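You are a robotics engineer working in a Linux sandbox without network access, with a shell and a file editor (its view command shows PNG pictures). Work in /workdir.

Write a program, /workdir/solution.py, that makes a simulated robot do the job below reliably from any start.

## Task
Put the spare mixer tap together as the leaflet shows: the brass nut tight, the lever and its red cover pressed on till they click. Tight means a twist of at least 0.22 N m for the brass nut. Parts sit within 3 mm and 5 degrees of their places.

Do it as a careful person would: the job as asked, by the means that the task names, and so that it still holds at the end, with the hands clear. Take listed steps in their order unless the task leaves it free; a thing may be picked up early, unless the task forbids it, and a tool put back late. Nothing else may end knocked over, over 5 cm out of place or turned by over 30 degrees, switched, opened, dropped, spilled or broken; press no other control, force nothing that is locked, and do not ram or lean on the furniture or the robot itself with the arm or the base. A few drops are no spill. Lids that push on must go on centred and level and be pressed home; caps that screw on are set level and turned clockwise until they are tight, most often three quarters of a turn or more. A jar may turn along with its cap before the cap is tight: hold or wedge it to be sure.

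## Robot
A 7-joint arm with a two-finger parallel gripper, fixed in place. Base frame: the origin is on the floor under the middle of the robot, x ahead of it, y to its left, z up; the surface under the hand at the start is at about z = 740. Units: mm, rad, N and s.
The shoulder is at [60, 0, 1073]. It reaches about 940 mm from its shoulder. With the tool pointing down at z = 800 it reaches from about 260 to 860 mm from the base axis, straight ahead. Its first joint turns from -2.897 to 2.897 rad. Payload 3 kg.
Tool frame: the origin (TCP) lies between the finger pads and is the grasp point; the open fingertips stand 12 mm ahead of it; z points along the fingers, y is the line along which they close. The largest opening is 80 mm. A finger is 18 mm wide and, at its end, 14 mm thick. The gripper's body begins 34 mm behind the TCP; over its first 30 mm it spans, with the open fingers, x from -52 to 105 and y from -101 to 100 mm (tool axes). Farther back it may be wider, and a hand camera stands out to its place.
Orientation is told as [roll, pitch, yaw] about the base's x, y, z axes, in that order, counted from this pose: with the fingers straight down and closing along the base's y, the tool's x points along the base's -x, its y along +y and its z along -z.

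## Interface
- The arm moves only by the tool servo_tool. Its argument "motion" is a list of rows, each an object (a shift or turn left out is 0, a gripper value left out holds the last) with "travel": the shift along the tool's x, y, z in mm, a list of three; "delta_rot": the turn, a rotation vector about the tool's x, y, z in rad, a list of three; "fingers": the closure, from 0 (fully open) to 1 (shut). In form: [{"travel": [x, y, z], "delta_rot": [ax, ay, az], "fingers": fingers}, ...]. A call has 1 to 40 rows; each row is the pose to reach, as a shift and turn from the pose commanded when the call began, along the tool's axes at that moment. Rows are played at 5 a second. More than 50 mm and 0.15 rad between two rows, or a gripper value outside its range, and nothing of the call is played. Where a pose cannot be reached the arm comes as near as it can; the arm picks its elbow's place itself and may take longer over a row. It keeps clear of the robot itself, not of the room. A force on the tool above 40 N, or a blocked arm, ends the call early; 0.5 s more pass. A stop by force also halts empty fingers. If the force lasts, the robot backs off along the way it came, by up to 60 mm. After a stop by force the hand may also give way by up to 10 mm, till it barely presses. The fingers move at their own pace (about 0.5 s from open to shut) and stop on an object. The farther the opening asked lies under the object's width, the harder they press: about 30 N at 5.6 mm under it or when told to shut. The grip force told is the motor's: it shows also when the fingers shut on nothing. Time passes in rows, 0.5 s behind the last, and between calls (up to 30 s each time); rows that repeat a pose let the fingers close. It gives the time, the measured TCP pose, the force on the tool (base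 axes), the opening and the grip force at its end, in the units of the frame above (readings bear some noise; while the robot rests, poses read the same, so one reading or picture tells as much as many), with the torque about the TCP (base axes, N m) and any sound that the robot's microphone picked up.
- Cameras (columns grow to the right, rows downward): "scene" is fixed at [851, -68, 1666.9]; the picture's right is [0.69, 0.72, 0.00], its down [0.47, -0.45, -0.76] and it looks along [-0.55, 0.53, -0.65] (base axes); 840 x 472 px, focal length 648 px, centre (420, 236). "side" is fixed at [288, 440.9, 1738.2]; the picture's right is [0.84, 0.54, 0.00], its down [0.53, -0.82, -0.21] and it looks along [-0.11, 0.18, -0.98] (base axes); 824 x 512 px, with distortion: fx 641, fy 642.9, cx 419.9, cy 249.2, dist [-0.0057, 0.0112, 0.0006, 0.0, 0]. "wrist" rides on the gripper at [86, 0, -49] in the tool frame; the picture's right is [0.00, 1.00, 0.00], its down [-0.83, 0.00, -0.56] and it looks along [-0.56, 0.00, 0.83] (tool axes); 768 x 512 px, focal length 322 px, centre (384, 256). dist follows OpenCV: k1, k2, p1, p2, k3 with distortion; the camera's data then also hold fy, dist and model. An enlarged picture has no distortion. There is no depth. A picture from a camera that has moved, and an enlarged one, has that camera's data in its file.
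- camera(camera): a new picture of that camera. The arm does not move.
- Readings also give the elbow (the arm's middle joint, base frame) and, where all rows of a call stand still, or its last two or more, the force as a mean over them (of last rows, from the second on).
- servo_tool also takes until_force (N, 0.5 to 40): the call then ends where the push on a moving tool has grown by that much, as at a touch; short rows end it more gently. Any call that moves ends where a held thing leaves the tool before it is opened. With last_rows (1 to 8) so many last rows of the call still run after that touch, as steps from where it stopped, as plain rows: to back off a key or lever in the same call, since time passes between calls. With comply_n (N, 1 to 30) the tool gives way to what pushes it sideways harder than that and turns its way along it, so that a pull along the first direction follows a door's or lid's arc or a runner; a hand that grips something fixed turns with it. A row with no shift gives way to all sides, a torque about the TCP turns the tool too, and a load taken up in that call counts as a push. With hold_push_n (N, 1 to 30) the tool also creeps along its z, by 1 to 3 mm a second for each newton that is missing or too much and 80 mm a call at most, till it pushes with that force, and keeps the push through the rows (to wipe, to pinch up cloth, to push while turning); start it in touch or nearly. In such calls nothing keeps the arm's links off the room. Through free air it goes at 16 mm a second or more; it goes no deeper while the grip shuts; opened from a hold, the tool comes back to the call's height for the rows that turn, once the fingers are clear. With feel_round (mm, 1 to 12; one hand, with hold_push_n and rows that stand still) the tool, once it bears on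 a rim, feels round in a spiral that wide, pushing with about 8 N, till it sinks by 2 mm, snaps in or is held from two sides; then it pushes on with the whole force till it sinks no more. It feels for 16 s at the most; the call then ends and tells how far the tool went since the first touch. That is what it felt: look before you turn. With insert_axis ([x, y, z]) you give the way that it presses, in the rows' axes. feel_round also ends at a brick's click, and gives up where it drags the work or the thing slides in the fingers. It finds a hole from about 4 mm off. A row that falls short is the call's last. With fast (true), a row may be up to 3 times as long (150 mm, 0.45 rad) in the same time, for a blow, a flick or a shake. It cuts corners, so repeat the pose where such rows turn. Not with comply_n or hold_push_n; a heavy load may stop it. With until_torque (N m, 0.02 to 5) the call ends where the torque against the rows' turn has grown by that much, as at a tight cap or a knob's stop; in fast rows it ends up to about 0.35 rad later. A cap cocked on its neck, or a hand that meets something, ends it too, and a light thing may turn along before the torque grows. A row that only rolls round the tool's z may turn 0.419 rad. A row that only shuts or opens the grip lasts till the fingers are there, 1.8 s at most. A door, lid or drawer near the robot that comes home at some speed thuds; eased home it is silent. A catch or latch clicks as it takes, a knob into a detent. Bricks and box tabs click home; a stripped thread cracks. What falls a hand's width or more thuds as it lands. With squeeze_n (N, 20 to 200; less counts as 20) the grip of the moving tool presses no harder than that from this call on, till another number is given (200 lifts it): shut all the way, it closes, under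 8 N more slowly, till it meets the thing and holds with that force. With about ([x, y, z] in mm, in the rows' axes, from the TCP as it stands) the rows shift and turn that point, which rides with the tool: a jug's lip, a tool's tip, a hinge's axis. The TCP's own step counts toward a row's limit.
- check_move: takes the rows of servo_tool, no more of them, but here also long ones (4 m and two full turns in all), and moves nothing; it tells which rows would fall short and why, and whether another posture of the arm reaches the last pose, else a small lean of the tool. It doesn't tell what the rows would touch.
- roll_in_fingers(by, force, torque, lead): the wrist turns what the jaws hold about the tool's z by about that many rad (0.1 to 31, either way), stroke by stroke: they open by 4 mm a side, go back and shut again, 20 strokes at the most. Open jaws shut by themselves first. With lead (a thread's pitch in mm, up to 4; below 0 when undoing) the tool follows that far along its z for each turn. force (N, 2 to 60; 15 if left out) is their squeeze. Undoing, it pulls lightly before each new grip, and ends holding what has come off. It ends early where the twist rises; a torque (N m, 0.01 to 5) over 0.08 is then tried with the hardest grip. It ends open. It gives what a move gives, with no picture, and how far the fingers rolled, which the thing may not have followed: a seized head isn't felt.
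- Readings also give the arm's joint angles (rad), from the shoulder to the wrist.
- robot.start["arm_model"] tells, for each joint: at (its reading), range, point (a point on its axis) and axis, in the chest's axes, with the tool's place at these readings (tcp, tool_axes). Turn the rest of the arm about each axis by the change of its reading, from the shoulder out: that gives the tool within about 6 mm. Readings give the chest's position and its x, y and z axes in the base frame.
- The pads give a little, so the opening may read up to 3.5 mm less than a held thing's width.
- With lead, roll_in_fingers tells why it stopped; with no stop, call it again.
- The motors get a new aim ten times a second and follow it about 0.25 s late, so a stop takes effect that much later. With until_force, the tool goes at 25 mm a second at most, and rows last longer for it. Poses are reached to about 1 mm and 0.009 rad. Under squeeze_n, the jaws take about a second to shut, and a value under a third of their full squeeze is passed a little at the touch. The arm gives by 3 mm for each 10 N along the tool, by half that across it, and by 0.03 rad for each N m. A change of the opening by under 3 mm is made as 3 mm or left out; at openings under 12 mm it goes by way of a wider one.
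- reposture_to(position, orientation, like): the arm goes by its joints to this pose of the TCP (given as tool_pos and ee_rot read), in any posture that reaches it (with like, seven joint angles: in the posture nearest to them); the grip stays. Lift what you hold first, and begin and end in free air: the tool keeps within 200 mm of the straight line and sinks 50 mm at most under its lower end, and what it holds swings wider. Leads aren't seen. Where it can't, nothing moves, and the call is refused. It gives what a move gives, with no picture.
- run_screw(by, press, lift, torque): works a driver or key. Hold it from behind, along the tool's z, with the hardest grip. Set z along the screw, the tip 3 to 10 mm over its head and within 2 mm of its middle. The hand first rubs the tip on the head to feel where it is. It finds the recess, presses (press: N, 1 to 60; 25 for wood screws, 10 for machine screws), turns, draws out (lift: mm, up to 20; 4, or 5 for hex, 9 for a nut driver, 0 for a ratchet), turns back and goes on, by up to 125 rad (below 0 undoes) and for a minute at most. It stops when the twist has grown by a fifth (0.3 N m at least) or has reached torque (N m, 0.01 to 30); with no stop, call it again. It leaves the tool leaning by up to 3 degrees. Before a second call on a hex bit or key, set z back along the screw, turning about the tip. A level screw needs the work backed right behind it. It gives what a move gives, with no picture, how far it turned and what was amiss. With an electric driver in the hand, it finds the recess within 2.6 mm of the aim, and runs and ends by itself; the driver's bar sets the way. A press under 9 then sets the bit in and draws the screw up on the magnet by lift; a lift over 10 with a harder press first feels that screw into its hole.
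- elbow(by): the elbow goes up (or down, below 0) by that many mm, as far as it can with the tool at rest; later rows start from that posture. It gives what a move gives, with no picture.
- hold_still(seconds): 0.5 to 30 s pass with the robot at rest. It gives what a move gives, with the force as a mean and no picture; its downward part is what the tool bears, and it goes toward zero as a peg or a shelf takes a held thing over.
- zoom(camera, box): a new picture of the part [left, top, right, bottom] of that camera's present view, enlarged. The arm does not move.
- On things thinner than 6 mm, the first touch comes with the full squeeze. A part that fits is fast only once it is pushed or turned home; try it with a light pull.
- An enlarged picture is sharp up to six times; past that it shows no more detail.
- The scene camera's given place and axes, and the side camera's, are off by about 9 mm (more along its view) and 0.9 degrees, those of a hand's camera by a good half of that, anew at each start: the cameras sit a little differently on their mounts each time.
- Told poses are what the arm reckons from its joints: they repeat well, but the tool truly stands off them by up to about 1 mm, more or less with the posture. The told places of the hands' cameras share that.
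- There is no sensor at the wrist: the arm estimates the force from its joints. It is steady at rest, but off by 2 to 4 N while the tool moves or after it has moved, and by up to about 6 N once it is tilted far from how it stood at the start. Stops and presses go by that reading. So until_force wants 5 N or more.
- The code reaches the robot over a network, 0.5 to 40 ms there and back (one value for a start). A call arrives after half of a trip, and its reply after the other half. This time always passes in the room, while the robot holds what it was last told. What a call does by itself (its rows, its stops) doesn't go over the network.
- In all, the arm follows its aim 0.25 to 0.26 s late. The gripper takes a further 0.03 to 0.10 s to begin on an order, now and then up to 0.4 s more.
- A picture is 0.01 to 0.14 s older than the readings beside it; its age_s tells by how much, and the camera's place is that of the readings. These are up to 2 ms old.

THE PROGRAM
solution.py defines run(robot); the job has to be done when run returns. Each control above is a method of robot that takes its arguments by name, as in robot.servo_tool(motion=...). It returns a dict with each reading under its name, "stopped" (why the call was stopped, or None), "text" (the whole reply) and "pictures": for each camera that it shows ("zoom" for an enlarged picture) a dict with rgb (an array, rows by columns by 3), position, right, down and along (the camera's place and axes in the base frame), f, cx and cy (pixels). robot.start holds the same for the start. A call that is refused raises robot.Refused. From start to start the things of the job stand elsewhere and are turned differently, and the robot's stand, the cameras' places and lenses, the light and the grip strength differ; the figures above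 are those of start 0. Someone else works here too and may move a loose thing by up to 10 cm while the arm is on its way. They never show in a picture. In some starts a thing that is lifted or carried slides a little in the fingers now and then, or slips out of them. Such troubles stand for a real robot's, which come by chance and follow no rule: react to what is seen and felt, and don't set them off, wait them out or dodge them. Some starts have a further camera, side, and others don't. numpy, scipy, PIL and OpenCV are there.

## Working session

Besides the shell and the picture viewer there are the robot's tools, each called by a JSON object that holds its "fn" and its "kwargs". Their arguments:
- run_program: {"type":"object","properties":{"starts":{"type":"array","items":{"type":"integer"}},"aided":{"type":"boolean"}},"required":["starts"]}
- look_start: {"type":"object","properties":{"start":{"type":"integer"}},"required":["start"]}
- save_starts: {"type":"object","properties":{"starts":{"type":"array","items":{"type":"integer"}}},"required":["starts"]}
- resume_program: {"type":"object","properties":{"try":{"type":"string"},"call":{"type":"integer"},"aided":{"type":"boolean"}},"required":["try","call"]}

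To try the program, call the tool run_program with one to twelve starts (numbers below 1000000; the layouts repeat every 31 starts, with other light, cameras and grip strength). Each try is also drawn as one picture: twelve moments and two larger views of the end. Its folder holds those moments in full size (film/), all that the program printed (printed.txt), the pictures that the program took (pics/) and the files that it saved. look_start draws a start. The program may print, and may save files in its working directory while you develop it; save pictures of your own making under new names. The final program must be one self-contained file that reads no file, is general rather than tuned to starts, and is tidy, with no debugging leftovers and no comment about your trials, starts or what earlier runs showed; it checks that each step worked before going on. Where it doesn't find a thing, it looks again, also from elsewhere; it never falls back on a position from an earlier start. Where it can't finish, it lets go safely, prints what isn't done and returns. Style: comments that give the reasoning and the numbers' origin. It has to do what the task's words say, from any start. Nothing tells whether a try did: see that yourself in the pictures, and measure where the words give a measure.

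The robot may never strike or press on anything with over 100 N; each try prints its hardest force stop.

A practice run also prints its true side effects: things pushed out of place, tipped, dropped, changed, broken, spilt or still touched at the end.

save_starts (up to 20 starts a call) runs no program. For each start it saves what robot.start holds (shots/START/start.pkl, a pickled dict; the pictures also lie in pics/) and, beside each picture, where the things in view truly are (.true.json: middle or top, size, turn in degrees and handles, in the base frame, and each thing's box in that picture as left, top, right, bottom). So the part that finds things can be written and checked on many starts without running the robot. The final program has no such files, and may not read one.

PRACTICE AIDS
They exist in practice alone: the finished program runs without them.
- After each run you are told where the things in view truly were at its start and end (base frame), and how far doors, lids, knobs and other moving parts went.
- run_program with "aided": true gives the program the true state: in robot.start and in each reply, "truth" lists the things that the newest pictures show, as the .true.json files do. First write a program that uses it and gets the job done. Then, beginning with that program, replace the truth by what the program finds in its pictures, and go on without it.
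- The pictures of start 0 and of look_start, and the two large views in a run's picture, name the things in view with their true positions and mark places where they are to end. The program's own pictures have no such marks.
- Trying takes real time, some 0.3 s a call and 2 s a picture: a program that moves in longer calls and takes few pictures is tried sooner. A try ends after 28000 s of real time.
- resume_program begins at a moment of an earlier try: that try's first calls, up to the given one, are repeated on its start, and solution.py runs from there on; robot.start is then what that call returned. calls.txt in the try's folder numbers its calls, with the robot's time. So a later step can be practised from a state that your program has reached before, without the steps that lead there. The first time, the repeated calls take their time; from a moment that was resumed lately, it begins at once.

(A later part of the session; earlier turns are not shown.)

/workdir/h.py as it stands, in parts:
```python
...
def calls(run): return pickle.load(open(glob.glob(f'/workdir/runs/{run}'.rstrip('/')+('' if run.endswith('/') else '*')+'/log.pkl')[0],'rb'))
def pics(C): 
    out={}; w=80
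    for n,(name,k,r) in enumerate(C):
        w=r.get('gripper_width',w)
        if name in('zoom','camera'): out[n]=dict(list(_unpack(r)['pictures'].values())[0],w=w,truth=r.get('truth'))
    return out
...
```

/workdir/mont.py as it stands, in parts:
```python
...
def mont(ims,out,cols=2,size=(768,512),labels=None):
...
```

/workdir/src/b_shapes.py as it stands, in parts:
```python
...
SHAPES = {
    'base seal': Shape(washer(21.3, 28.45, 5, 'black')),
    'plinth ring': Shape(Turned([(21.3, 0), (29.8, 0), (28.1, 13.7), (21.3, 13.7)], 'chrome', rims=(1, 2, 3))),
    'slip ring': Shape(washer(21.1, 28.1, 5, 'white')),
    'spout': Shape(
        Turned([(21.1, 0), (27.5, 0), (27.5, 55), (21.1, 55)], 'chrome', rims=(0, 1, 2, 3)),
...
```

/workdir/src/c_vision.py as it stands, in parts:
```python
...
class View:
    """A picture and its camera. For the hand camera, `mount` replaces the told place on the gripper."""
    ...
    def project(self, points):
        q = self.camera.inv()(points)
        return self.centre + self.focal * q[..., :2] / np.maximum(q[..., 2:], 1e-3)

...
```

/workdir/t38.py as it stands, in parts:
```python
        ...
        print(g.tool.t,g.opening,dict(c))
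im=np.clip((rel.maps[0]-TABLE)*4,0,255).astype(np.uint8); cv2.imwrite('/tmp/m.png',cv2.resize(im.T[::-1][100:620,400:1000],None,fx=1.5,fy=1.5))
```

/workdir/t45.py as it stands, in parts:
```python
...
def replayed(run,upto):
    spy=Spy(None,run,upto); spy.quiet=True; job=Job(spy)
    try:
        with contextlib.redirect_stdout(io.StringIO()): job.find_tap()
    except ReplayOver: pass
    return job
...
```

```bash
cd /workdir; cat src/g_plan.py
```

```text
# ---------------------------------------------------------------------------------------------- planning

HOVER = 60.0        # the hand takes its last look from this far back along its axis
TURNS = np.array(sorted(range(-8, 8), key=abs)) * np.pi / 8       # all round, the smallest first
# The gripper's body within the span that the task gives: a slim housing, the cameras across it, and the wrist.
HOUSING = (Block((-33, -101, -130), (33, 101, -34), 'white'), Block((-52, -21, -105), (105, 21, -34), 'black'))
HAND = np.vstack([b.skin(10)[0] for b in HOUSING] + [rod((0, 0, -260), (0, 0, -105), 90, 'white').skin(16)[0]])
# The forearm's end round the wrist joint, with x along the arm. It is 116 thick and bulges out to the left.
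FOREARM = np.vstack([rod((x, -65, z), (x, 135, z), 58, 'white').skin(16)[0] for x, z in ((0, 0), (-70, 20))])

# `tool` is the tool's pose in the part's frame; `opening` is how far the fingers stand open before they shut.
Grasp = namedtuple('Grasp', 'tool width opening')


@functools.lru_cache(None)
def finger_points(opening):
    return np.vstack([block.skin(4)[0] for block in finger_blocks(opening)])


def hand_points(tool):
    wrist, out, _ = wrist_of(tool)
    return np.vstack([tool(HAND), standing(wrist, heading(out))(FOREARM)])


def hand_clears(relief, tool, grasp, margin):
    """Whether the hand can come to the tool pose along its axis and shut there, with a margin to the sides."""
    least = 0.2 + 2 * min(angle_between(tool.axis, -Z), 0.4)        # a leaning hand comes down less exactly
    if relief.gap(tool(finger_points(grasp.width)), 2) < least:
        return False
    for back in (0, 12, 30, HOVER):
        pose = tool.shifted(-back * tool.axis)
        if relief.gap(pose(finger_points(grasp.opening)), 1 + margin // 3) < least:
            return False
        if relief.gap(hand_points(pose), margin) < 3:
            return False
    return True


def in_reach(tool):
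    return reachable(tool) and reachable(tool.shifted(-HOVER * tool.axis))


def fits_hand(shape, grasp):
    """Whether the part itself leaves room for fingers and body."""
    fingers = finger_points(grasp.width + 6)
    if any(shape.holds(grasp.tool(fingers + shift)).any() for shift in (Z * 0.5, Z * -8, X * 1.5, X * -1.5)):
        return False
    return min(block.distance(grasp.tool.inv()(shape.points)).min() for block in HOUSING) > 3


def usable(part, ranked, relief, least):
    """Of (cost, grasp) pairs, those that the arm can do, the cheapest first.

    Little room adds to the cost, and so does a likeness to a grasp that has failed.
    """
    queue = [(cost, k, False) for k, (cost, _) in enumerate(ranked)]
    heapq.heapify(queue)
    while queue:
        cost, k, checked = heapq.heappop(queue)
        grasp = ranked[k][1]
        tool = part.pose @ grasp.tool
        if checked:
            yield grasp
        elif hand_clears(relief, tool, grasp, least) and in_reach(tool) and fits_hand(part.shape, grasp):
            cost += sum(more for margin, more in ((8, 1.0), (18, 0.3)) if not hand_clears(relief, tool, grasp, margin))
            cost += 1.5 * sum(np.linalg.norm(f.t - tool.t) < 25 and np.linalg.norm(turn_of(f.R @ tool.R.T)) < 0.5
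                              for f in part.failed)
            heapq.heappush(queue, (cost, k, True))


def openings(hold):
    """(cost, opening): 8 mm of play for each finger, or 4 where room is short."""
    return (0, hold.width + 16), (0.35, hold.width + 8)


def at_tap(part, grasp, tap, height):
    """The tool pose that has the part upright over the tap, with its bottom at a height."""
    if part.round:
        R = fingers_down(bearing(tap.t)) @ grasp.tool.R.T
        return Pose(turn_onto(R[:, 2], Z) @ R, tap.t + Z * height) @ grasp.tool
    return tap.shifted(Z * height) @ grasp.tool


def mounting_grasps(part, relief, tap):
    """Grasps from straight above the part, with which it can go on the tap."""
    if part.pose.tilt > 0.55:
        return
    hold, ranked = part.recipe.holds[0], []
    for yaw, (rank, height), (extra, opening) in itertools.product(
            np.arange(-24, 24) * np.pi / 24, enumerate(part.recipe.heights), openings(hold)):
        R = fingers_down(yaw)
        grasp = Grasp(Pose(R, Z * height + hold.offset * R[:, 1]), hold.width, opening)
        cost = extra + 0.4 * rank + 0.06 * abs(swing_of(part.pose @ grasp.tool))
        if not part.round:
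            # The fingers close across the pipe or handle, and that had best point away from the camera.
            cost += 0.6 * abs(np.sin(yaw)) + 0.25 * (np.cos(yaw) > 0)
            if abs(np.sin(yaw)) > 0.8 or not reachable(at_tap(part, grasp, tap, part.recipe.over)):
                continue
        ranked.append((cost, grasp))
    yield from usable(part, ranked, relief, 8)


def any_grasps(part):
    """(cost, grasp) for all grasps across one of the part's holds, with the tool leaning by up to 0.92 rad."""
    ranked = []
    for rank, hold in enumerate(part.recipe.holds):
        frame = turn_onto(Z, hold.axis)
        for yaw, pitch in itertools.product(np.arange(-24, 24) * np.pi / 24, repeat=2):
            R = frame @ fingers_down(yaw) @ turn(Y * pitch)
            lean = np.arccos(np.clip(-part.pose.R[2] @ R[:, 2], -1, 1))
            if lean > 0.92 or not any(reachable(part.pose @ Pose(R, hold.middle + end * hold.axis))
                                      for end in (-hold.half, hold.half + 8)):
                continue
            # A pad spans 9 to each side and from -7 to 12 along the finger. A slanting axis runs out at its corner.
            # One across the fingers lies deeper, unless the thing is so thin that they would meet the bench.
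            way = hold.axis @ R
            through = np.array([np.clip(12 * way[0] * np.sign(way[2]), -5, 5) * (abs(way[2]) > 0.3),
                                -hold.offset, 9 - (4 if hold.width > 19 else 1.5) * way[0] ** 2])
            line = np.arange(-20, 20.1, 0.5)
            on_pad = line[(abs(through + np.outer(line, way) - (0, through[1], 2.5)) < (8.5, 1, 9)).all(1)]
            for along in np.arange(-hold.half - 4, hold.half + 4, 1 + hold.half // 15):
                touch = 0.5 * (abs(along + on_pad) < hold.half).sum()
                if touch >= min(7, 0.9 * hold.half):
                    place = hold.middle + along * hold.axis - R @ through
                    cost = lean + 0.2 * rank + 0.05 * max(0, 14 - touch) + 0.004 * abs(along - 4)
                    ranked += [(cost + extra, Grasp(Pose(R, place), hold.width, opening))
                               for extra, opening in openings(hold)]
    return ranked


def free_spots(relief, near, tap):
    """Bare places on the bench within easy reach, the roomiest and nearest first."""
    spots = np.array([SHOULDER * [1, 1, 0] + level(bearing(tap.t) + angle) * radius + Z * TABLE
                      for angle in np.arange(-0.8, 0.6, 0.05) for radius in range(340, 660, 20)])
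    spots = spots[(relief.room(spots) > 55) & (tap.inv()(spots)[:, 1] > Chart.CORNER[1])]
    cost = 0.15 * np.linalg.norm(spots - near, axis=1) - np.minimum(relief.room(spots), 130)
    chosen = []
    for spot in spots[np.argsort(cost)]:
        if all(np.linalg.norm(spot - c) > 55 for c in chosen):
            chosen.append(spot)
    return chosen[:14]


def set_upon(part, grasp, R, spot):
    """The pose with these axes that has the part's middle over a spot, as low as part, fingers and hand allow."""
    lowest = min((points @ R[2]).min() - gap for points, gap in (
        (part.shape.points, 0), (grasp.tool(finger_points(grasp.opening)), 1.1), (grasp.tool(HAND), 7)))
    return Pose(R, spot - R @ part.shape.middle * [1, 1, 0] - Z * lowest)


def places(part, grasp, R, spots, turns, relief):
    """Poses in which the held part can be set down: R is turned by a spot's bearing and by one of `turns`."""
    for spot, yaw in itertools.product(spots, turns):
        pose = set_upon(part, grasp, turn(Z * (bearing(spot) + yaw)) @ R, spot)
        tool = pose @ grasp.tool
        if relief.room(pose(part.shape.points)).min() > 28 and hand_clears(relief, tool, grasp, 18) and in_reach(tool):
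            yield pose


def plan_move(part, relief, later, tap, detour=True):
    """A move that gets a part nearer to being fit for mounting, as (grasp, pose to set it down in), or None.

    `later` is the relief as it will be when the part is needed. So near the bench the hand can tilt a part by
    some 1.4 rad, so one that lies upside down is first laid on its side. A part that can't be turned over where
    it lies takes a detour: it is carried into the open and laid so that the hand can lean in the arm's plane.
    """
    ranked, spots = any_grasps(part), free_spots(later, part.pose.t, tap)
    top, tipped = part.top(part.pose), part.tipped(part.pose)
    trial = copy.copy(part)

    def options(axes, fall, most):
        """Usable grasps, each with the part's axes(grasp) when it is let go at most `fall` over the bench."""
        def gentle(grasp):
            return set_upon(part, grasp, axes(grasp), np.zeros(3))(part.shape.points)[:, 2].min() < fall

        steep = [(cost + 0.02 * np.ptp(part.shape.points[::9] @ axes(g)[2]), g)
                 for cost, g in ranked if axes(g)[2] @ g.tool.axis < -0.45]
        return [(g, axes(g)) for g in itertools.islice(filter(gentle, usable(part, steep, relief, 3)), most)]

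    def ways(axes, fall):
        return ((grasp, pose) for grasp, R in options(axes, fall, 16)
                for pose in places(part, grasp, R, spots, TURNS - bearing(part.pose.t), later))

    # Let go at a tilt of over 1.8, a low part falls back. So the turn counts for more than a small drop.
    for fall, angle in itertools.product((12, 22, 32), (1.6, 1.48)) if tipped > 2.1 else []:
        for way in ways(lambda g: turn(unit(np.cross(Z, part.pose.R @ g.tool.axis)) * angle) @ part.pose.R, fall):
            return way
    # Set down short of upright, but well short of toppling, a part falls the rest of the way by itself.
    for short in np.arange(0, min(tipped, 0.7 * part.topples) + 0.001, 0.15) if tipped <= 2.1 else []:
        R = turn(unit(np.cross(top, Z)) * (tipped - short)) @ part.pose.R
        for grasp, pose in ways(lambda g: R, 3.5 + 6 * short):
            trial.pose = part.settled(pose)
            if next(mounting_grasps(trial, later, tap), None):
                return grasp, pose
    if not detour or tipped < 0.5:
        return None
    lying = options(lambda g: part.pose.R, 3.5, 30)
    outward = np.array([0, 0.2, -0.2]) - heading(top if tipped <= 2.1 else part.pose.R[:, 1])
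    for spot in [s for s in spots if np.linalg.norm(s[:2]) < 590][:6]:
        laid = ((g, pose) for g, R in lying for pose in places(part, g, R, [spot], outward, later))
        for grasp, trial.pose in itertools.islice(laid, 1):
            if plan_move(trial, later, later, tap, detour=False):
                return grasp, trial.pose
    return None


def plan_step(bench, step):
    """What to do next toward a step of the leaflet, as (part, grasp, pose to set it down in or None to mount it)."""
    tap = bench.tap
    stack = [(SHAPES[name], tap.shifted(Z * seat)) for name, seat in zip(LEAFLET, SEATS)]
    pipe = cKDTree(tap(SHAPES['spout'].points)[:, :2])
    loose = [p for p in bench.parts if not p.fitted and p.pose is not None]
    loose.sort(key=lambda p: pipe.query(p.pose.t[:2])[0])       # of the two slip rings, the one under the pipe first
    part = next(p for p in loose if p.name == LEAFLET[step])

    def later(thing, without=()):
        """The obstacles once the tap is built up to this thing."""
        return bench.relief([thing, *without], stack[:LEAFLET.index(thing.name, step)])

    def move(thing, without=()):
        return plan_move(thing, bench.relief([thing, *without]), later(thing), tap)

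    def shift(thing, waiting):
        """Moves the thing or else, first, what keeps the hand from it."""
        plan = move(thing)
        if plan:
            return (thing, *plan)
        near = [(cKDTree(p.pose(p.shape.points)).query(thing.pose.t)[0], k) for k, p in enumerate(loose)]
        near = [loose[k] for distance, k in sorted(near) if distance < 160 and loose[k] not in waiting + [thing]]
        if not near or not move(thing, near):
            raise Stuck(f'the hand finds no way to take the {thing.name}')
        return shift(next((p for p in near if move(thing, [p])), near[0]), waiting + [thing])

    others = [p for p in loose if p is not part]
    for other in others:
        # On their way down the rings sweep 30 round the post, and above a height of 60 the fingers sweep 65.
        points = tap.inv()(other.pose(other.shape.points))
        if (np.linalg.norm(points[:, :2], axis=1) < np.where(points[:, 2] > 60, 70, 36)).any():
            return shift(other, [])
    grasp = next(mounting_grasps(part, bench.relief([part]), tap), None)
    if grasp is None:
        return shift(part, [])
    # What the growing tap would keep the hand from goes aside while the spout isn't on yet.
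    for other in others if part.name == 'spout' else []:
        gone = [p for p in loose if LEAFLET.index(p.name, step) < LEAFLET.index(other.name, step)]
        plan = not next(mounting_grasps(other, later(other, gone), tap), None) and move(other)
        if plan:
            return (other, *plan)
    return part, grasp, None
```

```bash
cd /workdir; sed -n 1,260p src/h_job.py
```

```text
# ----------------------------------------------------------------------------------------------- the job

TOUCH = 6.0         # the force reading is off by up to 4 N while the arm moves
# Where the hand camera stands for a survey: bearing from the tap's, distance from the shoulder and, to see the
# bench's near edge, a swing to the side.
SURVEYS = (((0.49, 520), (0.35, 350), (0, 350), (0, 560), (-0.35, 350), (-0.49, 520)),
           ((0.62, 380), (0.25, 600), (0.4, 270, -1.5), (0, 270), (-0.4, 270, 1.5), (-0.25, 600), (-0.66, 380)))
DROPPED = 3         # the first three rings fall the last of their way; the spout drives them home
FASTENED = ('brass nut', 'lever', 'red cover')


class Job:
    def __init__(self, robot):
        self.robot, self.arm = robot, Arm(robot)
        self.bench = None
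        self.step = 0
        self.part = self.grasp = self.held = None       # what the hand carries; `held` is its pose in the tool frame
        self.unseen = []        # the parts that the last search didn't find
        self.pending = None     # the step's part once it has left the hand, and whether it was mounted or lost

    # Looking

    def overlook(self, towards, radius, swing=0.0):
        """Stands the hand 340 over the bench, which is above everything on it. The camera is 86 before the TCP."""
        outward = level(min(towards, LEFTMOST - 0.15))
        self.travel(hand_pose(SHOULDER * X + outward * (radius + 86) + Z * (TABLE + 340), swing), 80)

    def survey_pictures(self, towards, stands):
        pictures = []
        for angle, *stand in stands[::1 if wrap(bearing(self.arm.tool.t) - towards) > 0 else -1]:
            self.overlook(towards + angle, *stand)
            pictures.append(self.arm.picture((106, 0, 661, 370)))       # the box leaves out the fingers
        return pictures

    def examine(self, part, guess):
        """Tells from two sides how a part lies that may have fallen."""
        middle, views = guess(part.shape.middle), []
        radius = np.clip(np.linalg.norm((middle - SHOULDER)[:2]) - 170, 270, 600)
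        for side in (-130, 130):
            self.overlook(bearing(middle) + side / radius, radius, -np.sign(side) * (radius == 270))
            views.append(self.arm.look_at(guess(part.shape.points), 25))
        self.bench.tell_way_up(part, guess, views)

    def find_tap(self):
        """Finds the tap's body, the hand camera's true place and then the parts."""
        arm, scene = self.arm, self.robot.start['pictures']['scene']
        arm.leave_mast()
        guesses = post_candidates([View(scene, bench_colour([scene]))], (0, 0), 900)[:2]
        for towards in [bearing(g) for g in guesses] + [bearing(arm.tool.t) + angle for angle in (-0.6, 0.6)]:
            pictures = self.survey_pictures(towards, SURVEYS[0])
            arm.bench = bench_colour(pictures)
            views = [View(p, arm.bench, MOUNT) for p in pictures]
            for post in post_candidates(views, SHOULDER + level(towards) * 600, 350)[:2]:
                if self.measure_tap(post):
                    return self.take_stock(pictures)
        raise Trouble("the tap's body wasn't found")

    def measure_tap(self, post):
        arm = self.arm
        for swings, opening in (((-1.6, 0, 1.6), 56), ((2.6, 0.8, -1.0), 40)):
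            views = []
            for swing in swings:
                self.travel(hand_pose(post + Z * 175, swing), 80)
                views.append(arm.look_at(post + np.vstack([ring(12) * 60, ring(12) * 22 + Z * POST_TOP]), 8))
            arm.grip(opening)
            fingers = arm.look((160, 310, 608, 512))
            mount, tap, quality = calibrate(views, fingers, standing(post, plate_yaw(views, post)))
            print('TAP', tap.t, tap.yaw, quality, (MOUNT.inv() @ mount).t)  #DBG
            if quality > 0.55:      # a true match finds 0.7 of the edges or more, a false one about 0.35
                arm.mount, self.bench = mount, Bench(tap)
                return True
        return False

    def search(self):
        """Surveys the bench afresh; if a part doesn't show, from a second set of places too."""
        pictures = []
        for part in self.bench.parts:
            part.lost |= part.pose is None
        for stands in SURVEYS:
            pictures += self.survey_pictures(bearing(self.bench.tap.t), stands)
            self.take_stock(pictures)
            self.unseen = self.bench.missing()
            if not self.unseen:
                return

    def take_stock(self, pictures):
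        for part in self.bench.survey([View(p, self.arm.bench, self.arm.mount) for p in pictures]):
            if part.lost and part.pose is not None and not self.bench.on_tap(part):
                guess, part.pose = part.pose, None
                self.examine(part, guess)

    def look_again(self, part):
        """Measures a part from close by, just before it is taken."""
        view = self.arm.look_at(part.pose(part.shape.points), 15)
        tipped = part.pose.tilt > 0.06 or part.name == 'spout' or self.bench.on_tap(part)
        spread = [3, 3, 1.5, 0.05, 0.04, 0.04] if tipped else [4, 4, 0.4, 0, 0, 0.06 * (not part.round)]
        others = self.bench.things([part])
        pose, edges = fit([view], part.shape, part.pose, spread, turn(Z * part.pose.yaw), 10, others)
        colours = colour_match([view], part.shape, pose, others)
        print('AGAIN', part.name, pose.t, pose.t - part.pose.t, turn_of(pose.R @ part.pose.R.T), round(edges, 2), colours)  #DBG
        if not plain_match(edges, colours):
            part.pose = None
            raise Trouble(f"the {part.name} isn't where it was")
        moved, part.pose = apart(part.shape, pose, part.pose), pose
        self.bench.rest(part)
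        if moved > 7:
            raise Trouble(f'the {part.name} lies {moved:.0f} mm from where it was')

    def look_in_hand(self):
        """Measures how the part sits in the fingers. It can slide along the pads and turn between them."""
        arm, part = self.arm, self.part
        guess = arm.tool @ self.held
        view = arm.look_at(guess(part.shape.points[part.shape.points[:, 0] > -90]), 12)
        sag = 0.06 if part.recipe.holds[0].offset else 0.008
        for spread, reach in (([1.5, 0.3, 1.2, sag, 0.05, 0.02], 6), ([5, 0.6, 5, 2 * sag, 0.2, 0.08], 15)):
            pose, edges = fit([view], part.shape, guess, spread, arm.tool.R, reach)
            print('HELD', part.name, (pose.t - guess.t) @ arm.tool.R, turn_of(pose.R @ guess.R.T) @ arm.tool.R * 57.3, round(edges, 2))  #DBG
            if edges > 0.55:
                self.held = arm.tool.inv() @ pose
                return
        raise Trouble(f"the {part.name} doesn't show in the fingers as it should")

    def look_on_tap(self, part, from_here):
        """Looks for the step's part on the tap and notes its pose, or None. True if it sits in its seat."""
        arm, tap = self.arm, self.bench.tap
        seat, others = tap.shifted(Z * SEATS[self.step]), self.bench.things([part])
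        highest = max(part.recipe.entry, SEATS[self.step]) + 3
        both = np.vstack([pose(part.shape.points) for pose in (seat, tap.shifted(Z * highest))])

        def match(views, guess, spread, reach):
            pose, edges = fit(views, part.shape, guess, spread + [0.06 * (not part.round)], tap.R, reach, others)
            colours = colour_match(views, part.shape, pose, others)
            print('SEAT', part.name, len(views), pose.t - seat.t, turn_of(pose.R @ seat.R.T) * 57.3, round(edges, 2), colours)  #DBG
            sunk = pose.t[2] < seat.t[2] - 2.2        # then the edges are those of the part below
            return (edges if plain_match(edges, colours) and not sunk else 0), pose

        def seated(views):
            quality, pose = match(views, seat, [0.5, 0.5, 1.0, 0.015, 0.015], 4)
            part.pose = pose if quality else None
            turned = 0 if part.round else abs(wrap(pose.yaw - seat.yaw))        # 0.04 moves the spout's middle by 3
            return quality > 0 and pose.tilt < 0.07 and turned < 0.028 and np.linalg.norm(pose.t - seat.t) < 2.2

        if from_here and seated([arm.look_at(seat(part.shape.points), 12)]):
            return True
        views = []
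        for swing in (-0.9, 0.9):
            self.travel(hand_pose(tap.t + Z * (highest + 85), swing), 80)
            views.append(arm.look_at(both, 12))
        if seated(views):
            return True
        if part.pose is None:
            quality, pose = max((match(views, tap.shifted(Z * height), [2.5, 2.5, 3.5, 0.12, 0.12], 10)
                                 for height in np.arange(highest - 3, SEATS[self.step], -7)), key=lambda m: m[0])
            part.pose = pose if quality else None
        return False

    # Moving

    def holding(self):
        """The pads give by up to 3.5 mm."""
        squeezing = self.arm.reply['gripper_force'] > 10
        return squeezing and max(2.0, self.grasp.width - 5) < self.arm.opening < self.grasp.width + 4

    def check_hold(self):
        if self.part is not None and not self.holding():
            raise Trouble(f'the {self.part.name} slipped in the fingers')

    def travel_height(self, goal):
        """The lowest height at which hand and load pass over everything."""
        start = self.arm.tool
        lowest = max(start.t[2], goal.t[2])
        if self.bench is None:
            return lowest
        points = np.vstack([finger_points(opening)[::3] for opening in (20, 80)])
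        if self.part is not None:
            points = np.vstack([points, self.held(self.part.shape.points[::3])])
        elif np.linalg.norm((goal.t - start.t)[:2]) > 30:
            lowest = max(lowest, TABLE + 130)        # over any loose thing, also one that was moved unseen
        relief = self.bench.relief([self.part] if self.part else [])
        flat = [Pose(p.R, p.t * [1, 1, 0]) for p in (start, goal)]
        return max(lowest, *(14 - relief.gap(np.vstack([p(points), hand_points(p)]), 14)
                             for p in flat[:1] + poses_between(*flat, 20, 0.12)))

    def travel(self, goal, opening=None):
        """Goes up, across and down to a pose in free air."""
        arm = self.arm
        for _ in range(3):
            height = self.travel_height(goal)
            way = [Pose(end.R, (*end.t[:2], height)) for end in (arm.tool, goal) if height > end.t[2] + 1]
            arm.go(*way, goal, stride=42 if self.part is None else 30, opening=opening)
            self.check_hold()
            if arm.stopped:
                raise Trouble('the hand met something on its way')
            there = np.linalg.norm(goal.t - arm.tool.t) < 8 and np.linalg.norm(turn_of(goal.R @ arm.tool.R.T)) < 0.04
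            arm.raise_elbow(always=not there)
            if there:
                return
        raise Trouble("the arm doesn't get to where it has to")

    def approach(self, goal, stride=5.0, force=TOUCH):
        """Goes straight to a pose, slowly, till it is there or touches. Gives the way that is left."""
        self.arm.go(goal, stride=stride, spin=0.05, until_force=force)
        self.check_hold()
        return float(np.linalg.norm(goal.t - self.arm.tool.t))

    def take(self, part, grasp):
        arm = self.arm
        part.failed.append(part.pose @ grasp.tool)
        self.travel(part.failed[-1] @ Pose(t=Z * -HOVER), grasp.opening)
        self.look_again(part)
        tool = part.pose @ grasp.tool
        arm.go(tool @ Pose(t=Z * -45), stride=8)
        self.grasp, amiss = grasp, 'met something on their way to'
        if self.approach(tool @ Pose(t=Z * -3)) < 3:
            arm.settle(tool, 0.6, until_force=TOUCH)
            for _ in range(2):
                if arm.stopped or arm.force[2] > 4:     # fingertips that rest on something would scrape as they shut
                    arm.shift(Z * 1.5)
                arm.grip(0, squeeze_n=60)       # under a limit the jaws shut slowly
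                if not arm.stopped:
                    break
            amiss = None if self.holding() else "didn't get hold of"
        if amiss:
            self.let_go()
            part.pose = part.pose if self.bench.on_tap(part) else None
            raise Trouble(f'the fingers {amiss} the {part.name}')
        self.part, self.held, part.failed = part, grasp.tool.inv(), []
        self.held.t[[0, 2]] = arm.tool.inv()(part.pose.t)[[0, 2]]       # the fingers centre it only along their line
        arm.shift(Z * 16, stride=5, until_force=20)
        self.check_hold()
        if arm.stopped:
            self.let_go(part.pose)
            raise Trouble(f"the {part.name} doesn't come free")

    def let_go(self, pose=None):
        """Opens the fingers and draws the hand back along its axis; `pose` is where a held part is left."""
        arm = self.arm
        arm.grip(max(self.grasp.opening, arm.opening + 6 * (self.part is not None)))
        if self.part is not None:
            self.part.pose, self.part = pose, None
        arm.go(arm.tool @ Pose(t=Z * -HOVER), stride=15)

    def set_down(self, pose):
        part = self.part
        self.travel((pose @ self.held.inv()).shifted(Z * 25))
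        self.approach((pose @ self.held.inv()).shifted(Z * -3), stride=3)
        pose = self.arm.tool @ self.held
        # Unless it stands, or is the spout laid on its side, it may roll or topple and has to be looked for again.
        lies_still = part.name == 'spout' and abs(pose.tilt - np.pi / 2) < 0.25
        self.let_go(part.settled(pose) if part.tipped(pose) < 0.35 else pose if lies_still else None)

    def put_aside(self):
        """Empties the hand after some trouble. What is still between the fingers is set down on a bare place."""
        arm, part = self.arm, self.part
        if part is None:
            return
        if arm.opening > 2:
            relief = self.bench.relief([part])
```

```bash
cd /workdir; sed -n 260,500p src/h_job.py; cat h.py t45.py lg.sh
```

```text
            relief = self.bench.relief([part])
            self.grasp = Grasp(self.held.inv(), arm.opening, min(80, arm.opening + 16))
            spots = free_spots(relief, arm.tool.t, self.bench.tap)
            place = next(places(part, self.grasp, arm.tool.R @ self.held.R, spots, TURNS - bearing(arm.tool.t), relief),
                         None)
            try:
                if place is not None:
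                    return self.set_down(place)
            except Trouble:
                pass
            if arm.opening > 2:
                arm.go(Pose(arm.tool.R, (*arm.tool.t[:2], TABLE + 10)), stride=5, until_force=TOUCH)
        if part.name == LEAFLET[self.step] and np.linalg.norm((arm.tool.t - self.bench.tap.t)[:2]) < 90:
            self.pending = part, False
        self.let_go()

    # Mounting

    def tool_for(self, height):
        """The tool pose that has the held part upright over the post, its bottom at this height."""
        pose = self.bench.tap.shifted(Z * height)
        if self.part.round:
            R = self.arm.tool.R @ self.held.R
            pose = Pose(turn_onto(R[:, 2], Z) @ R, pose.t)
        return pose @ self.held.inv()

    def height_of_part(self):
        return (self.arm.tool @ self.held).t[2] - self.bench.tap.t[2]

    def lower_on(self):
        """Lowers the held part on to the tap till it is home or as far as the hand can follow it."""
        arm, part, recipe = self.arm, self.part, self.part.recipe
        self.travel(at_tap(part, self.grasp, self.bench.tap, recipe.over + 14))
        end = max(recipe.release, SEATS[self.step] - 3)
        for attempt in range(4):
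            self.look_in_hand()
            if angle_between(self.held.axis, -Z) > 0.25:
                raise Trouble(f'the {part.name} has turned in the fingers')
            arm.settle(self.tool_for(recipe.over + 5), 1.0)
            if recipe.entry < recipe.over:
                self.approach(self.tool_for(recipe.entry + 4))
            if self.height_of_part() < recipe.entry + 8:
                arm.settle(self.tool_for(recipe.entry + 3))
                self.approach(self.tool_for(max(end, recipe.entry - 7)), stride=1.5)
            if attempt > 1 and self.height_of_part() > recipe.entry - 2.5:
                arm.play([arm.tool] * 2, hold_push_n=8, feel_round=2.5)
                self.check_hold()
            print('ENTRY', part.name, self.height_of_part(), arm.force)  #DBG
            if self.height_of_part() < recipe.entry - (0.5 if part.name == 'base seal' else 2.5):
                # A part that rubs, or that meets a ring which hangs on the post, needs a firmer push.
                for force in (TOUCH, 15):
                    if self.height_of_part() > max(end, SEATS[self.step]) + (0 if force == TOUCH else 5.5) + 1:
                        self.approach(self.tool_for(end), stride=4 if force == TOUCH else 2, force=force)
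                print('DOWN', part.name, self.height_of_part(), arm.force)  #DBG
                return
            arm.go(self.tool_for(recipe.over + 10), stride=4)
        raise Trouble(f"the {part.name} doesn't go on")

    def push_down(self, ring_pose):
        """Frees a ring that has cocked on the post: the fingers straddle the post and press the ring's high side."""
        post = self.bench.tap.t
        swing = wrap(2 * (heading(ring_pose.axis) + np.pi / 2 - bearing(post))) / 2
        above = hand_pose(post + Z * (POST_TOP + 20), swing)
        self.travel(above.shifted(Z * 15), 46)
        self.arm.settle(above, 0.6)
        self.approach(above.shifted(Z * -50), stride=3, force=10)       # till the hand's face is 4 over the post
        self.arm.go(above.shifted(Z * 40), stride=10)

    def centre_on_nut(self, height):
        """Opens the fingers, turns them back and stands the hand true over the post."""
        arm = self.arm
        arm.grip(self.grasp.opening)
        arm.unwind()
        arm.raise_elbow()
        arm.settle(hand_pose(self.bench.tap.t + Z * (height + self.part.recipe.heights[0]), swing_of(arm.tool)), 0.6)

    def twist_nut(self):
        """One stroke with the hardest grip. Gives the twist that the nut held against it, in N m.

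        Joint friction scatters the readings by 0.07 N m, so many are taken, the first with open fingers for a zero.
        The pads slip in jerks, and the nut keeps the twist of their peaks: hence the upper quartile.
        """
        arm = self.arm
        self.centre_on_nut(SEATS[self.step])
        zero = np.mean(arm.wind(8))
        arm.grip(0, squeeze_n=200)
        torques = arm.wind(20)
        twist = np.percentile(torques, 75) - zero
        arm.grip(self.grasp.opening)
        print('TWIST', twist, zero, torques)  #DBG
        return twist

    def tighten(self):
        """Screws the nut down its three turns of 1.5 pitch, and proves the twist with some room over 0.22 N m."""
        arm, rolled, stiff = self.arm, 0.0, False
        if np.linalg.norm(self.held.t[:2]) > 1.2:
            self.centre_on_nut(self.height_of_part())
        while rolled < 30 and not stiff:
            if rolled:
                self.centre_on_nut(SEATS[self.step] + max(0, 18 - rolled) * 1.5 / (2 * np.pi))
            arm.note(self.robot.roll_in_fingers(by=max(4, 18 - rolled), force=20, torque=0.3, lead=1.5))
            rolled += max(1, arm.reply['fingers rolled'])
            stiff = 'twist' in str(arm.stopped)
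            if stiff and rolled < 10:       # it sits askew on the thread
                arm.note(self.robot.roll_in_fingers(by=-rolled - 3, force=20, lead=-1.5))
                self.centre_on_nut(self.height_of_part())
                self.let_go(arm.tool @ self.held)
                raise Trouble('the brass nut jams on its thread')
        # A weak grip slips at little over 0.3 N m; then the roll's stop at that twist stands as the proof.
        if not any(self.twist_nut() > 0.28 for _ in range(4)) and not stiff:
            self.let_go(self.bench.tap.shifted(Z * SEATS[self.step]))
            raise Stuck("the brass nut doesn't get tight")

    def press(self, clicks):
        """Pushes the held part till it clicks. If the grip is too weak for that, the fingertips press on its top."""
        arm, name = self.arm, self.part.name
        for force in (15, 21, 28):
            if arm.clicks == clicks:
                arm.shift(Z * -14, stride=1, until_force=force)
        top = self.bench.tap.shifted(Z * SEATS[self.step])(self.part.shape.points[self.part.shape.points[:, 0] > -10])
        if arm.clicks == clicks:
            self.let_go(self.bench.tap.shifted(Z * SEATS[self.step]))
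            over = Pose(fingers_down(arm.tool.yaw + np.pi), (*self.bench.tap.t[:2], top[:, 2].max() + 12))
            arm.go(over.shifted(Z * 15), stride=10, opening=0)
            arm.go(over.shifted(Z * -16), stride=1.5, until_force=36)
            arm.go(over.shifted(Z * HOVER), stride=10)
        if arm.clicks == clicks:
            raise Stuck(f"the {name} doesn't click")

    def mount(self):
        part, clicks = self.part, self.arm.clicks
        self.lower_on()
        if part.name == 'brass nut':
            self.tighten()
        elif part.name in FASTENED:
            self.press(clicks)
        if self.part is not None:
            self.let_go(self.bench.tap.shifted(Z * SEATS[self.step]))
        self.pending = part, True

    # The steps

    def next_move(self):
        """The part to take, its grasp, and the pose to set it down in or None to mount it."""
        bench, name = self.bench, LEAFLET[self.step]
        for part in bench.parts:
            if bench.on_tap(part) and not part.fitted:
                grasp = next(mounting_grasps(part, bench.relief([part]), bench.tap), None)
                if grasp is None:
                    raise Stuck(f"the {part.name} hangs on the tap where the fingers can't take it")
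                return part, grasp, None
        if bench.missing() == self.unseen and name not in self.unseen:
            try:
                return plan_step(bench, self.step)
            except Stuck:
                pass                # things may have been moved since they were seen
        self.search()
        if name in self.unseen:
            raise Stuck(f"the {name} wasn't found")
        return plan_step(bench, self.step)

    def in_place(self, part, mounted):
        """Whether the step's part is in place, now that the hand has let it go on the tap or has lost it there."""
        if mounted and part.name in FASTENED:       # the twist or the click has told
            return True
        seated = self.look_on_tap(part, mounted)
        shown = part.pose
        if mounted != (shown is not None):
            # It was only felt going on, or it is only seen there. It counts as on if it lies nowhere else.
            part.pose = None
            self.search()
            if part.pose is not None:
                return False
            self.unseen.remove(part.name)
            part.pose, seated = shown, seated or mounted
        if not seated and self.step < DROPPED and self.bench.on_tap(part) and 72 < part.pose.t[2] - TABLE < POST_TOP:
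            self.push_down(part.pose)
            seated = self.look_on_tap(part, True)
            if part.pose is None:
                return True
        if seated:
            return part.name not in FASTENED
        # A ring that hangs out of the fingers' reach is driven home by the spout.
        return self.step < DROPPED and part.pose is not None and part.pose.t[2] < TABLE + 76

    def do_step(self):
        """Works at the present step till its part is in place."""
        troubles = 0
        for _ in range(18):
            try:
                self.put_aside()
                pending, self.pending = self.pending, None
                if pending and self.in_place(*pending):
                    pending[0].fitted, pending[0].pose = True, self.bench.tap.shifted(Z * SEATS[self.step])
                    return
                part, grasp, place = self.next_move()
                print('=====', self.step, part.name, 'mount' if place is None else place.t, grasp.tool.t, grasp.opening)  #DBG
                self.take(part, grasp)
                if place is None:
                    self.mount()
                else:
                    self.set_down(place)
            except Trouble as trouble:
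                print('TROUBLE', trouble)  #DBG
                troubles += 1
                if troubles == 8:
                    raise
        raise Stuck(f"the {LEAFLET[self.step]} doesn't come to sit in its place")

    def stand_clear(self):
        """Leaves the hand empty, open and well over the bench."""
        try:
            self.put_aside()
            self.arm.shift(Z * max(0.0, TABLE + 340 - self.arm.tool.t[2]), stride=20)
        except (Trouble, self.robot.Refused) as trouble:
            print(f"The hand isn't clear: {trouble}.")


def run(robot):
    job = Job(robot)
    try:
        job.find_tap()
        for job.step in range(len(LEAFLET)):
            job.do_step()
        print('The tap is put together.')
    except (Trouble, Stuck, robot.Refused) as trouble:
        print(f'Stopped: {trouble}. Not done: {", ".join(LEAFLET[job.step:])}.')
    job.stand_clear()
import pickle,time,glob,json,sys,os
from mont import mont
for _f in sorted(glob.glob('/workdir/src/[a-k]_*.py')): exec(compile(open(_f).read(),_f,'exec'))
np.set_printoptions(suppress=True,precision=2,linewidth=200)
def load(run): return pickle.load(open(glob.glob(f'/workdir/runs/{run}'.rstrip('/')+('' if run.endswith('/') else '*')+'/log.pkl')[0],'rb'))
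def dots(im,uv,col=(0,255,0),r=12):
    for p in uv:
        if np.all(abs(p)<5000): cv2.circle(im,(int(round(p[0]*16)),int(round(p[1]*16))),r,col,-1,cv2.LINE_AA,4)
def overlay(view,items,im=None,gain=1):
    im=np.clip(view.rgb.astype(float)*gain,0,255).astype(np.uint8) if im is None else im
    for k,(shape,pose) in enumerate(items):
        c=gather(view,shape,pose,1.5,[it for j,it in enumerate(items) if j!=k])
        if len(c.points):
            m=c.matched(.45); uv=view.project(c.points); dots(im,uv[m>.4],(0,255,0)); dots(im,uv[m<=.4],(255,0,0))
    return im
def mount_from_dev(he):
    he=np.array(he,float); return MOUNT@Pose(turn(he[3:]).T,he[:3])
TN={'screw cover':'red cover','swivel spout':'spout','spare tap lever':'lever','tap cartridge':'cartridge'}
exec(open('/workdir/exp/spy.py').read())
def calls(run): return pickle.load(open(glob.glob(f'/workdir/runs/{run}'.rstrip('/')+('' if run.endswith('/') else '*')+'/log.pkl')[0],'rb'))
def pics(C): 
    out={}; w=80
    for n,(name,k,r) in enumerate(C):
        w=r.get('gripper_width',w)
        if name in('zoom','camera'): out[n]=dict(list(_unpack(r)['pictures'].values())[0],w=w,truth=r.get('truth'))
    return out
def dataset():
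    D=pickle.load(open('/workdir/data.pkl','rb')); cal=pickle.load(open('/workdir/cal.pkl','rb'))
    for s,d in D.items():
        R,t,p,y,b=cal[s]; d['mount']=Pose(R,t); d['tap']=standing(p,y); d['bench']=b
        d['views']=[View(pic,b,d['mount']) for pic in d['survey']]; d['pviews']=[View(pic,b,d['mount']) for pic in d['post']]
    del D[5]
    return D
from h import *
import io,contextlib
def replayed(run,upto):
    spy=Spy(None,run,upto); spy.quiet=True; job=Job(spy)
    try:
        with contextlib.redirect_stdout(io.StringIO()): job.find_tap()
    except ReplayOver: pass
    return job
if __name__=='__main__':
    job=replayed('022_start34',40); print(job.bench.tap.t, job.bench.missing())
    P=pics(calls('022_start34'))
    for ns in ([107,109,111,113,115,117,136,138,140,142,144,146],):
        for p in job.bench.parts: p.pose=None
        t0=time.time(); job.bench.survey([View(P[n],job.arm.bench,job.arm.mount) for n in ns]); print(time.time()-t0)
# usage: lg.sh RUN  -> compact log
for d in runs/$1*; do echo "#### $d"; grep -E '^===== |WAYS|AGAIN|HELD|SEAT|TROUBLE|TAP|TWIST|roll_in|Stopped|put together|Error|REFUSED|leant|blocked|left the tool|heard|feel_round|reposture|limit at' $d/printed.txt | python -c "
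import sys,re
for l in sys.stdin:
    l=l.rstrip()
    if l.startswith(('AGAIN','SEAT','HELD')):
        t=l.split(']')[-1].split(); e=float(t[0]); v=[abs(float(x)) for x in re.findall(r'\[([^\]]*)\]',l)[1 if l[0]=='A' else 0].split()]
        if e<.45 and re.search(r' 2 \[',l) or e>(.44 if 'spout' in l else .66) and max(v)<(3 if l[0]=='A' else 1.3) and not re.search(r' 2 \[',l): continue
    if l.startswith('=====') and 'mount' in l: print('=',l.split()[1],end=' '); continue
    if l.startswith('  ['): l=l.split(']')[0]+'] '+re.split(r' w[0-9.]+/[0-9.]+ ',l)[-1].replace('the twist at the wrist rose to the torque asked for','TW').replace('stopped in row','s')
    if l.startswith('TAP'): l='TAP q='+l.split(']')[1].split()[1][:4]
    if l.startswith('TWIST'): print('tw%.2f(z%.2f)'%(float(l.split()[1]),float(l.split()[2])),end=' '); continue
    print(l[:170])
"; done
```

```bash
cd /workdir; ls runs | tr '\n' ' '; cat mont.py; for r in 024_start99 024_start103; do grep -n -B6 'WAYS red' runs/$r*/printed.txt | grep -E 'pic|WAYS' | cut -c1-200 | head -30; done
```

```text
002_start0 003_start0 004_start9 005_start9 006_start0 006_start1 006_start3 006_start4 007_start3 008_start3 009_start10 009_start11 009_start12 009_start13 009_start14 009_start15 009_start2 009_start5 009_start6 009_start7 009_start8 009_start9 010_start3 010_start8 011_start0 011_start1 011_start6 011_start9 012_start1 013_start12 013_start13 013_start2 013_start5 013_start7 013_start8 014_start7 015_start13 015_start35 015_start41 015_start42 015_start45 015_start5 016_start5 017_start5 018_start7 019_start5 020_start5 021_start37 021_start46 022_start34 022_start45 023_start15 023_start41 023_start45 023_start5 023_start6 023_start62 023_start63 023_start65 023_start66 023_start9 024_start100 024_start101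 024_start102 024_start103 024_start5 024_start93 024_start94 024_start95 024_start96 024_start97 024_start98 024_start99 import sys,pickle
from PIL import Image, ImageDraw
def mont(ims,out,cols=2,size=(768,512),labels=None):
    W,H=size; rows=(len(ims)+cols-1)//cols
    m=Image.new('RGB',(cols*W,rows*H))
    for i,im in enumerate(ims):
        if not isinstance(im,Image.Image): im=Image.open(im).convert('RGB') if isinstance(im,str) else Image.fromarray(im)
        im=im.resize((W,H),Image.LANCZOS)
        if labels: ImageDraw.Draw(im).text((4,4),str(labels[i]),fill=(255,255,0))
        m.paste(im,((i%cols)*W,(i//cols)*H))
    m.save(out)
567-  [302] pic
570-  [304] pic
571:WAYS red cover [(0.95, 3.14, [583.0, 270.0, 744.0]), (0.84, 0.0, [583.0, 271.0, 747.0]), (0.84, 0.0, [583.0, 271.0, 747.0]), (0.62, 1.96, [584.0, 272.0, 745.0]), (0.62, 1.96, [585.0, 270.0, 745.0]
614-  [329] pic
617-  [331] pic
618:WAYS red cover [(0.95, 3.14, [450.0, 439.0, 745.0]), (0.85, 0.0, [450.0, 439.0, 747.0]), (0.85, 0.0, [450.0, 439.0, 747.0]), (0.64, 1.96, [450.0, 440.0, 746.0]), (0.62, 1.94, [451.0, 439.0, 746.0]
663-  [358] pic
666-  [360] pic
667:WAYS red cover [(0.93, 1.58, [401.0, 404.0, 749.0]), (0.93, 1.58, [401.0, 404.0, 749.0]), (0.92, 1.58, [401.0, 404.0, 748.0]), (0.69, 1.58, [398.0, 403.0, 749.0]), (0.64, 1.61, [400.0, 404.0, 747.
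711-  [386] pic
714-  [388] pic
715:WAYS red cover [(0.96, 3.14, [398.0, 400.0, 745.0]), (0.86, 0.0, [399.0, 400.0, 747.0]), (0.86, 0.0, [399.0, 400.0, 747.0]), (0.65, 1.96, [399.0, 401.0, 746.0]), (0.63, 1.9, [399.0, 401.0, 746.0])
761-  [416] pic
764-  [418] pic
765:WAYS red cover [(0.95, 3.14, [414.0, 393.0, 747.0]), (0.75, 0.0, [415.0, 393.0, 749.0]), (0.75, 0.0, [415.0, 393.0, 749.0]), (0.62, 1.97, [416.0, 394.0, 748.0]), (0.62, 1.97, [415.0, 394.0, 748.0]
816-  [448] pic
819-  [450] pic
820:WAYS red cover [(0.92, 1.58, [374.0, 374.0, 749.0]), (0.92, 1.58, [374.0, 374.0, 749.0]), (0.92, 1.58, [374.0, 374.0, 749.0]), (0.7, 1.58, [372.0, 372.0, 749.0]), (0.69, 1.58, [372.0, 372.0, 749.0
867-  [478] pic
870-  [480] pic
871:WAYS red cover [(0.95, 3.14, [375.0, 391.0, 745.0]), (0.86, 0.0, [375.0, 391.0, 747.0]), (0.86, 0.0, [375.0, 391.0, 747.0]), (0.64, 1.96, [375.0, 392.0, 745.0]), (0.63, 1.95, [376.0, 391.0, 745.0]
921-  [509] pic
924-  [511] pic
925:WAYS red cover [(0.95, 3.14, [404.0, 421.0, 745.0]), (0.86, 0.0, [405.0, 421.0, 747.0]), (0.86, 0.0, [405.0, 421.0, 747.0]), (0.63, 1.95, [405.0, 422.0, 745.0]), (0.61, 1.95, [406.0, 421.0, 746.0]
976-  [541] pic
979-  [543] pic
980:WAYS red cover [(0.93, 1.58, [392.0, 427.0, 749.0]), (0.92, 1.58, [392.0, 427.0, 749.0]), (0.92, 1.58, [392.0, 427.0, 749.0]), (0.69, 1.58, [389.0, 427.0, 749.0]), (0.69, 1.58, [389.0, 427.0, 749.
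1030-  [572] pic
1033-  [574] pic
1034:WAYS red cover [(0.95, 3.14, [398.0, 427.0, 745.0]), (0.87, 0.0, [398.0, 427.0, 747.0]), (0.87, 0.0, [398.0, 427.0, 747.0]), (0.63, 1.95, [399.0, 427.0, 745.0]), (0.6, 1.88, [398.0, 428.0, 745.0]
600-  [323] pic
603-  [325] pic
604:WAYS red cover [(0.94, 3.13, [76.0, 513.0, 744.0]), (0.87, 0.01, [76.0, 513.0, 747.0]), (0.87, 0.01, [76.0, 513.0, 747.0]), (0.63, 1.92, [77.0, 514.0, 745.0]), (0.62, 1.88, [75.0, 514.0, 746.0])]
651-  [354] pic
654-  [356] pic
655:WAYS red cover [(0.84, 1.55, [266.0, 471.0, 748.0]), (0.84, 1.55, [266.0, 471.0, 748.0]), (0.67, 1.6, [269.0, 472.0, 749.0]), (0.67, 1.6, [269.0, 472.0, 748.0]), (0.53, 3.01, [268.0, 472.0, 747.0]
703-  [385] pic
706-  [387] pic
707:WAYS red cover [(0.95, 3.13, [275.0, 478.0, 745.0]), (0.86, 0.01, [275.0, 478.0, 747.0]), (0.86, 0.01, [275.0, 478.0, 747.0]), (0.64, 1.92, [275.0, 479.0, 746.0]), (0.61, 1.83, [274.0, 479.0, 747.
751-  [413] pic
754-  [415] pic
755:WAYS red cover [(0.92, 1.58, [345.0, 471.0, 749.0]), (0.92, 1.58, [345.0, 471.0, 749.0]), (0.92, 1.58, [345.0, 471.0, 749.0]), (0.75, 1.58, [346.0, 468.0, 749.0]), (0.74, 1.58, [346.0, 468.0, 749.
806-  [445] pic
809-  [447] pic
810:WAYS red cover [(0.91, 1.54, [344.0, 459.0, 748.0]), (0.91, 1.54, [344.0, 459.0, 748.0]), (0.7, 1.61, [343.0, 456.0, 748.0]), (0.7, 1.61, [343.0, 456.0, 748.0]), (0.46, 1.61, [344.0, 458.0, 748.0]
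857-  [475] pic
860-  [477] pic
861:WAYS red cover [(0.95, 3.13, [351.0, 456.0, 744.0]), (0.86, 0.01, [351.0, 456.0, 747.0]), (0.86, 0.01, [351.0, 456.0, 747.0]), (0.63, 1.9, [351.0, 457.0, 745.0]), (0.63, 1.93, [352.0, 457.0, 745.0
907-  [505] pic
910-  [507] pic
911:WAYS red cover [(0.95, 3.13, [327.0, 490.0, 744.0]), (0.86, 0.01, [328.0, 491.0, 747.0]), (0.86, 0.01, [328.0, 491.0, 747.0]), (0.65, 1.92, [327.0, 492.0, 745.0]), (0.65, 1.96, [327.0, 492.0, 745.
956-  [534] pic
959-  [536] pic
960:WAYS red cover [(0.94, 3.13, [350.0, 464.0, 744.0]), (0.86, 0.01, [350.0, 464.0, 747.0]), (0.86, 0.01, [350.0, 464.0, 747.0]), (0.65, 1.94, [351.0, 465.0, 745.0]), (0.64, 1.93, [350.0, 465.0, 745.
1008-  [565] pic
1011-  [567] pic
1012:WAYS red cover [(0.93, 1.58, [294.0, 466.0, 749.0]), (0.93, 1.58, [294.0, 466.0, 749.0]), (0.93, 1.58, [294.0, 466.0, 749.0]), (0.69, 1.58, [291.0, 465.0, 749.0]), (0.67, 1.59, [293.0, 466.0, 748
1057-  [594] pic
1060-  [596] pic
1061:WAYS red cover [(0.95, 3.13, [270.0, 512.0, 747.0]), (0.78, 0.01, [270.0, 512.0, 749.0]), (0.78, 0.01, [270.0, 512.0, 749.0]), (0.65, 1.96, [271.0, 513.0, 747.0]), (0.63, 1.96, [270.0, 513.0, 748
```

```bash
cd /workdir; grep -c WAYS runs/02[2-4]*/printed.txt | grep -v ':0'; grep -h WAYS runs/02[2-4]*/printed.txt | awk '{print $2,$3}' | sort | uniq -c; cat t47.py
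```

```text
runs/022_start34/printed.txt:152
runs/022_start45/printed.txt:144
runs/023_start41/printed.txt:1
runs/023_start45/printed.txt:1
runs/023_start5/printed.txt:2
runs/023_start65/printed.txt:1
runs/023_start9/printed.txt:1
runs/024_start103/printed.txt:17
runs/024_start97/printed.txt:4
runs/024_start99/printed.txt:17
     72 brass nut
      7 cartridge [(0.84,
     11 cartridge [(0.85,
      4 cartridge [(0.86,
     70 dome cover
      1 lever [(0.52,
      1 lever [(0.53,
      2 lever [(0.59,
     12 lever [(0.66,
     20 lever [(0.67,
      1 lever [(0.7,
      6 lever [(0.72,
     20 lever [(0.73,
      1 lever [(0.74,
      1 lever [(0.75,
      2 lever [(0.78,
      1 lever [(0.81,
      1 lever [(0.82,
      1 lever [(0.84,
      1 lever [(0.85,
      3 plinth ring
     98 red cover
      4 slip ring
from h import *
import inspect
src=open('src/c_vision.py').read(); src=src[src.index('def calibrate'):]
src=src.replace("    offset = max((refine","    R=sorted((refine(s, (8, 5, 3, 1.5, 1.2), []) for s in starts), key=lambda r: -r[0])\n    for r in R[:48:6]: print('   ',round(r[0],2),r[1][:3],r[1][3:6]*1000)\n    offset = max((refine").replace("    quality, _,","    print('body',body.t)\n    quality, _,")
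exec(src)
C=calls('024_start93'); P=pics(C)
bench=bench_colour([P[n] for n in sorted(P)[:6]])
for ns in ((14,16,19,21),(24,26,29,31)):
    V=[View(P[n],bench,MOUNT,P[n]['w']) for n in ns]; print(P[ns[3]]['w'],P[ns[3]]['f'],C[0][2]['pictures']['wrist']['f'], [ (C[n][0],C[n][2].get('gripper_width')) for n in (ns[3]-1,ns[3],ns[3]+1)])
    post=np.array([229,618,740.])
    m,t,q=calibrate(V[:3],V[3],standing(post,0)); d=MOUNT.inv()@m; print(d.t,turn_of(d.R)*1000,t.t,q)
```

```bash
cd /workdir; export OMP_NUM_THREADS=1; cat > t50.py <<'E'
from t45 import *
job=replayed('024_start99',40)
P=pics(calls('024_start99'))
ims=[];L=[]
sh=SHAPES['red cover']
for n,(pos,R) in ((302,((583,270,740),np.eye(3))),(304,((583,270,740),np.eye(3))),(358,((401,404,742),np.eye(3))),(360,((401,404,742),np.eye(3))),(416,((414,393,740),np.eye(3))),(418,((414,393,740),np.eye(3)))):
    v=View(P[n],job.arm.bench,job.arm.mount)
    c=v.project(np.array(pos)+Z*7.).astype(int); r=int(22*v.focal/np.linalg.norm(v.camera.t-pos))
    ims.append(v.rgb[max(0,c[1]-r):c[1]+r,max(0,c[0]-r):c[0]+r]); L.append(n)
mont(ims,'/tmp/m.png',cols=3,size=(400,400),labels=L)
E
python t50.py
```

```text
(no output)
```

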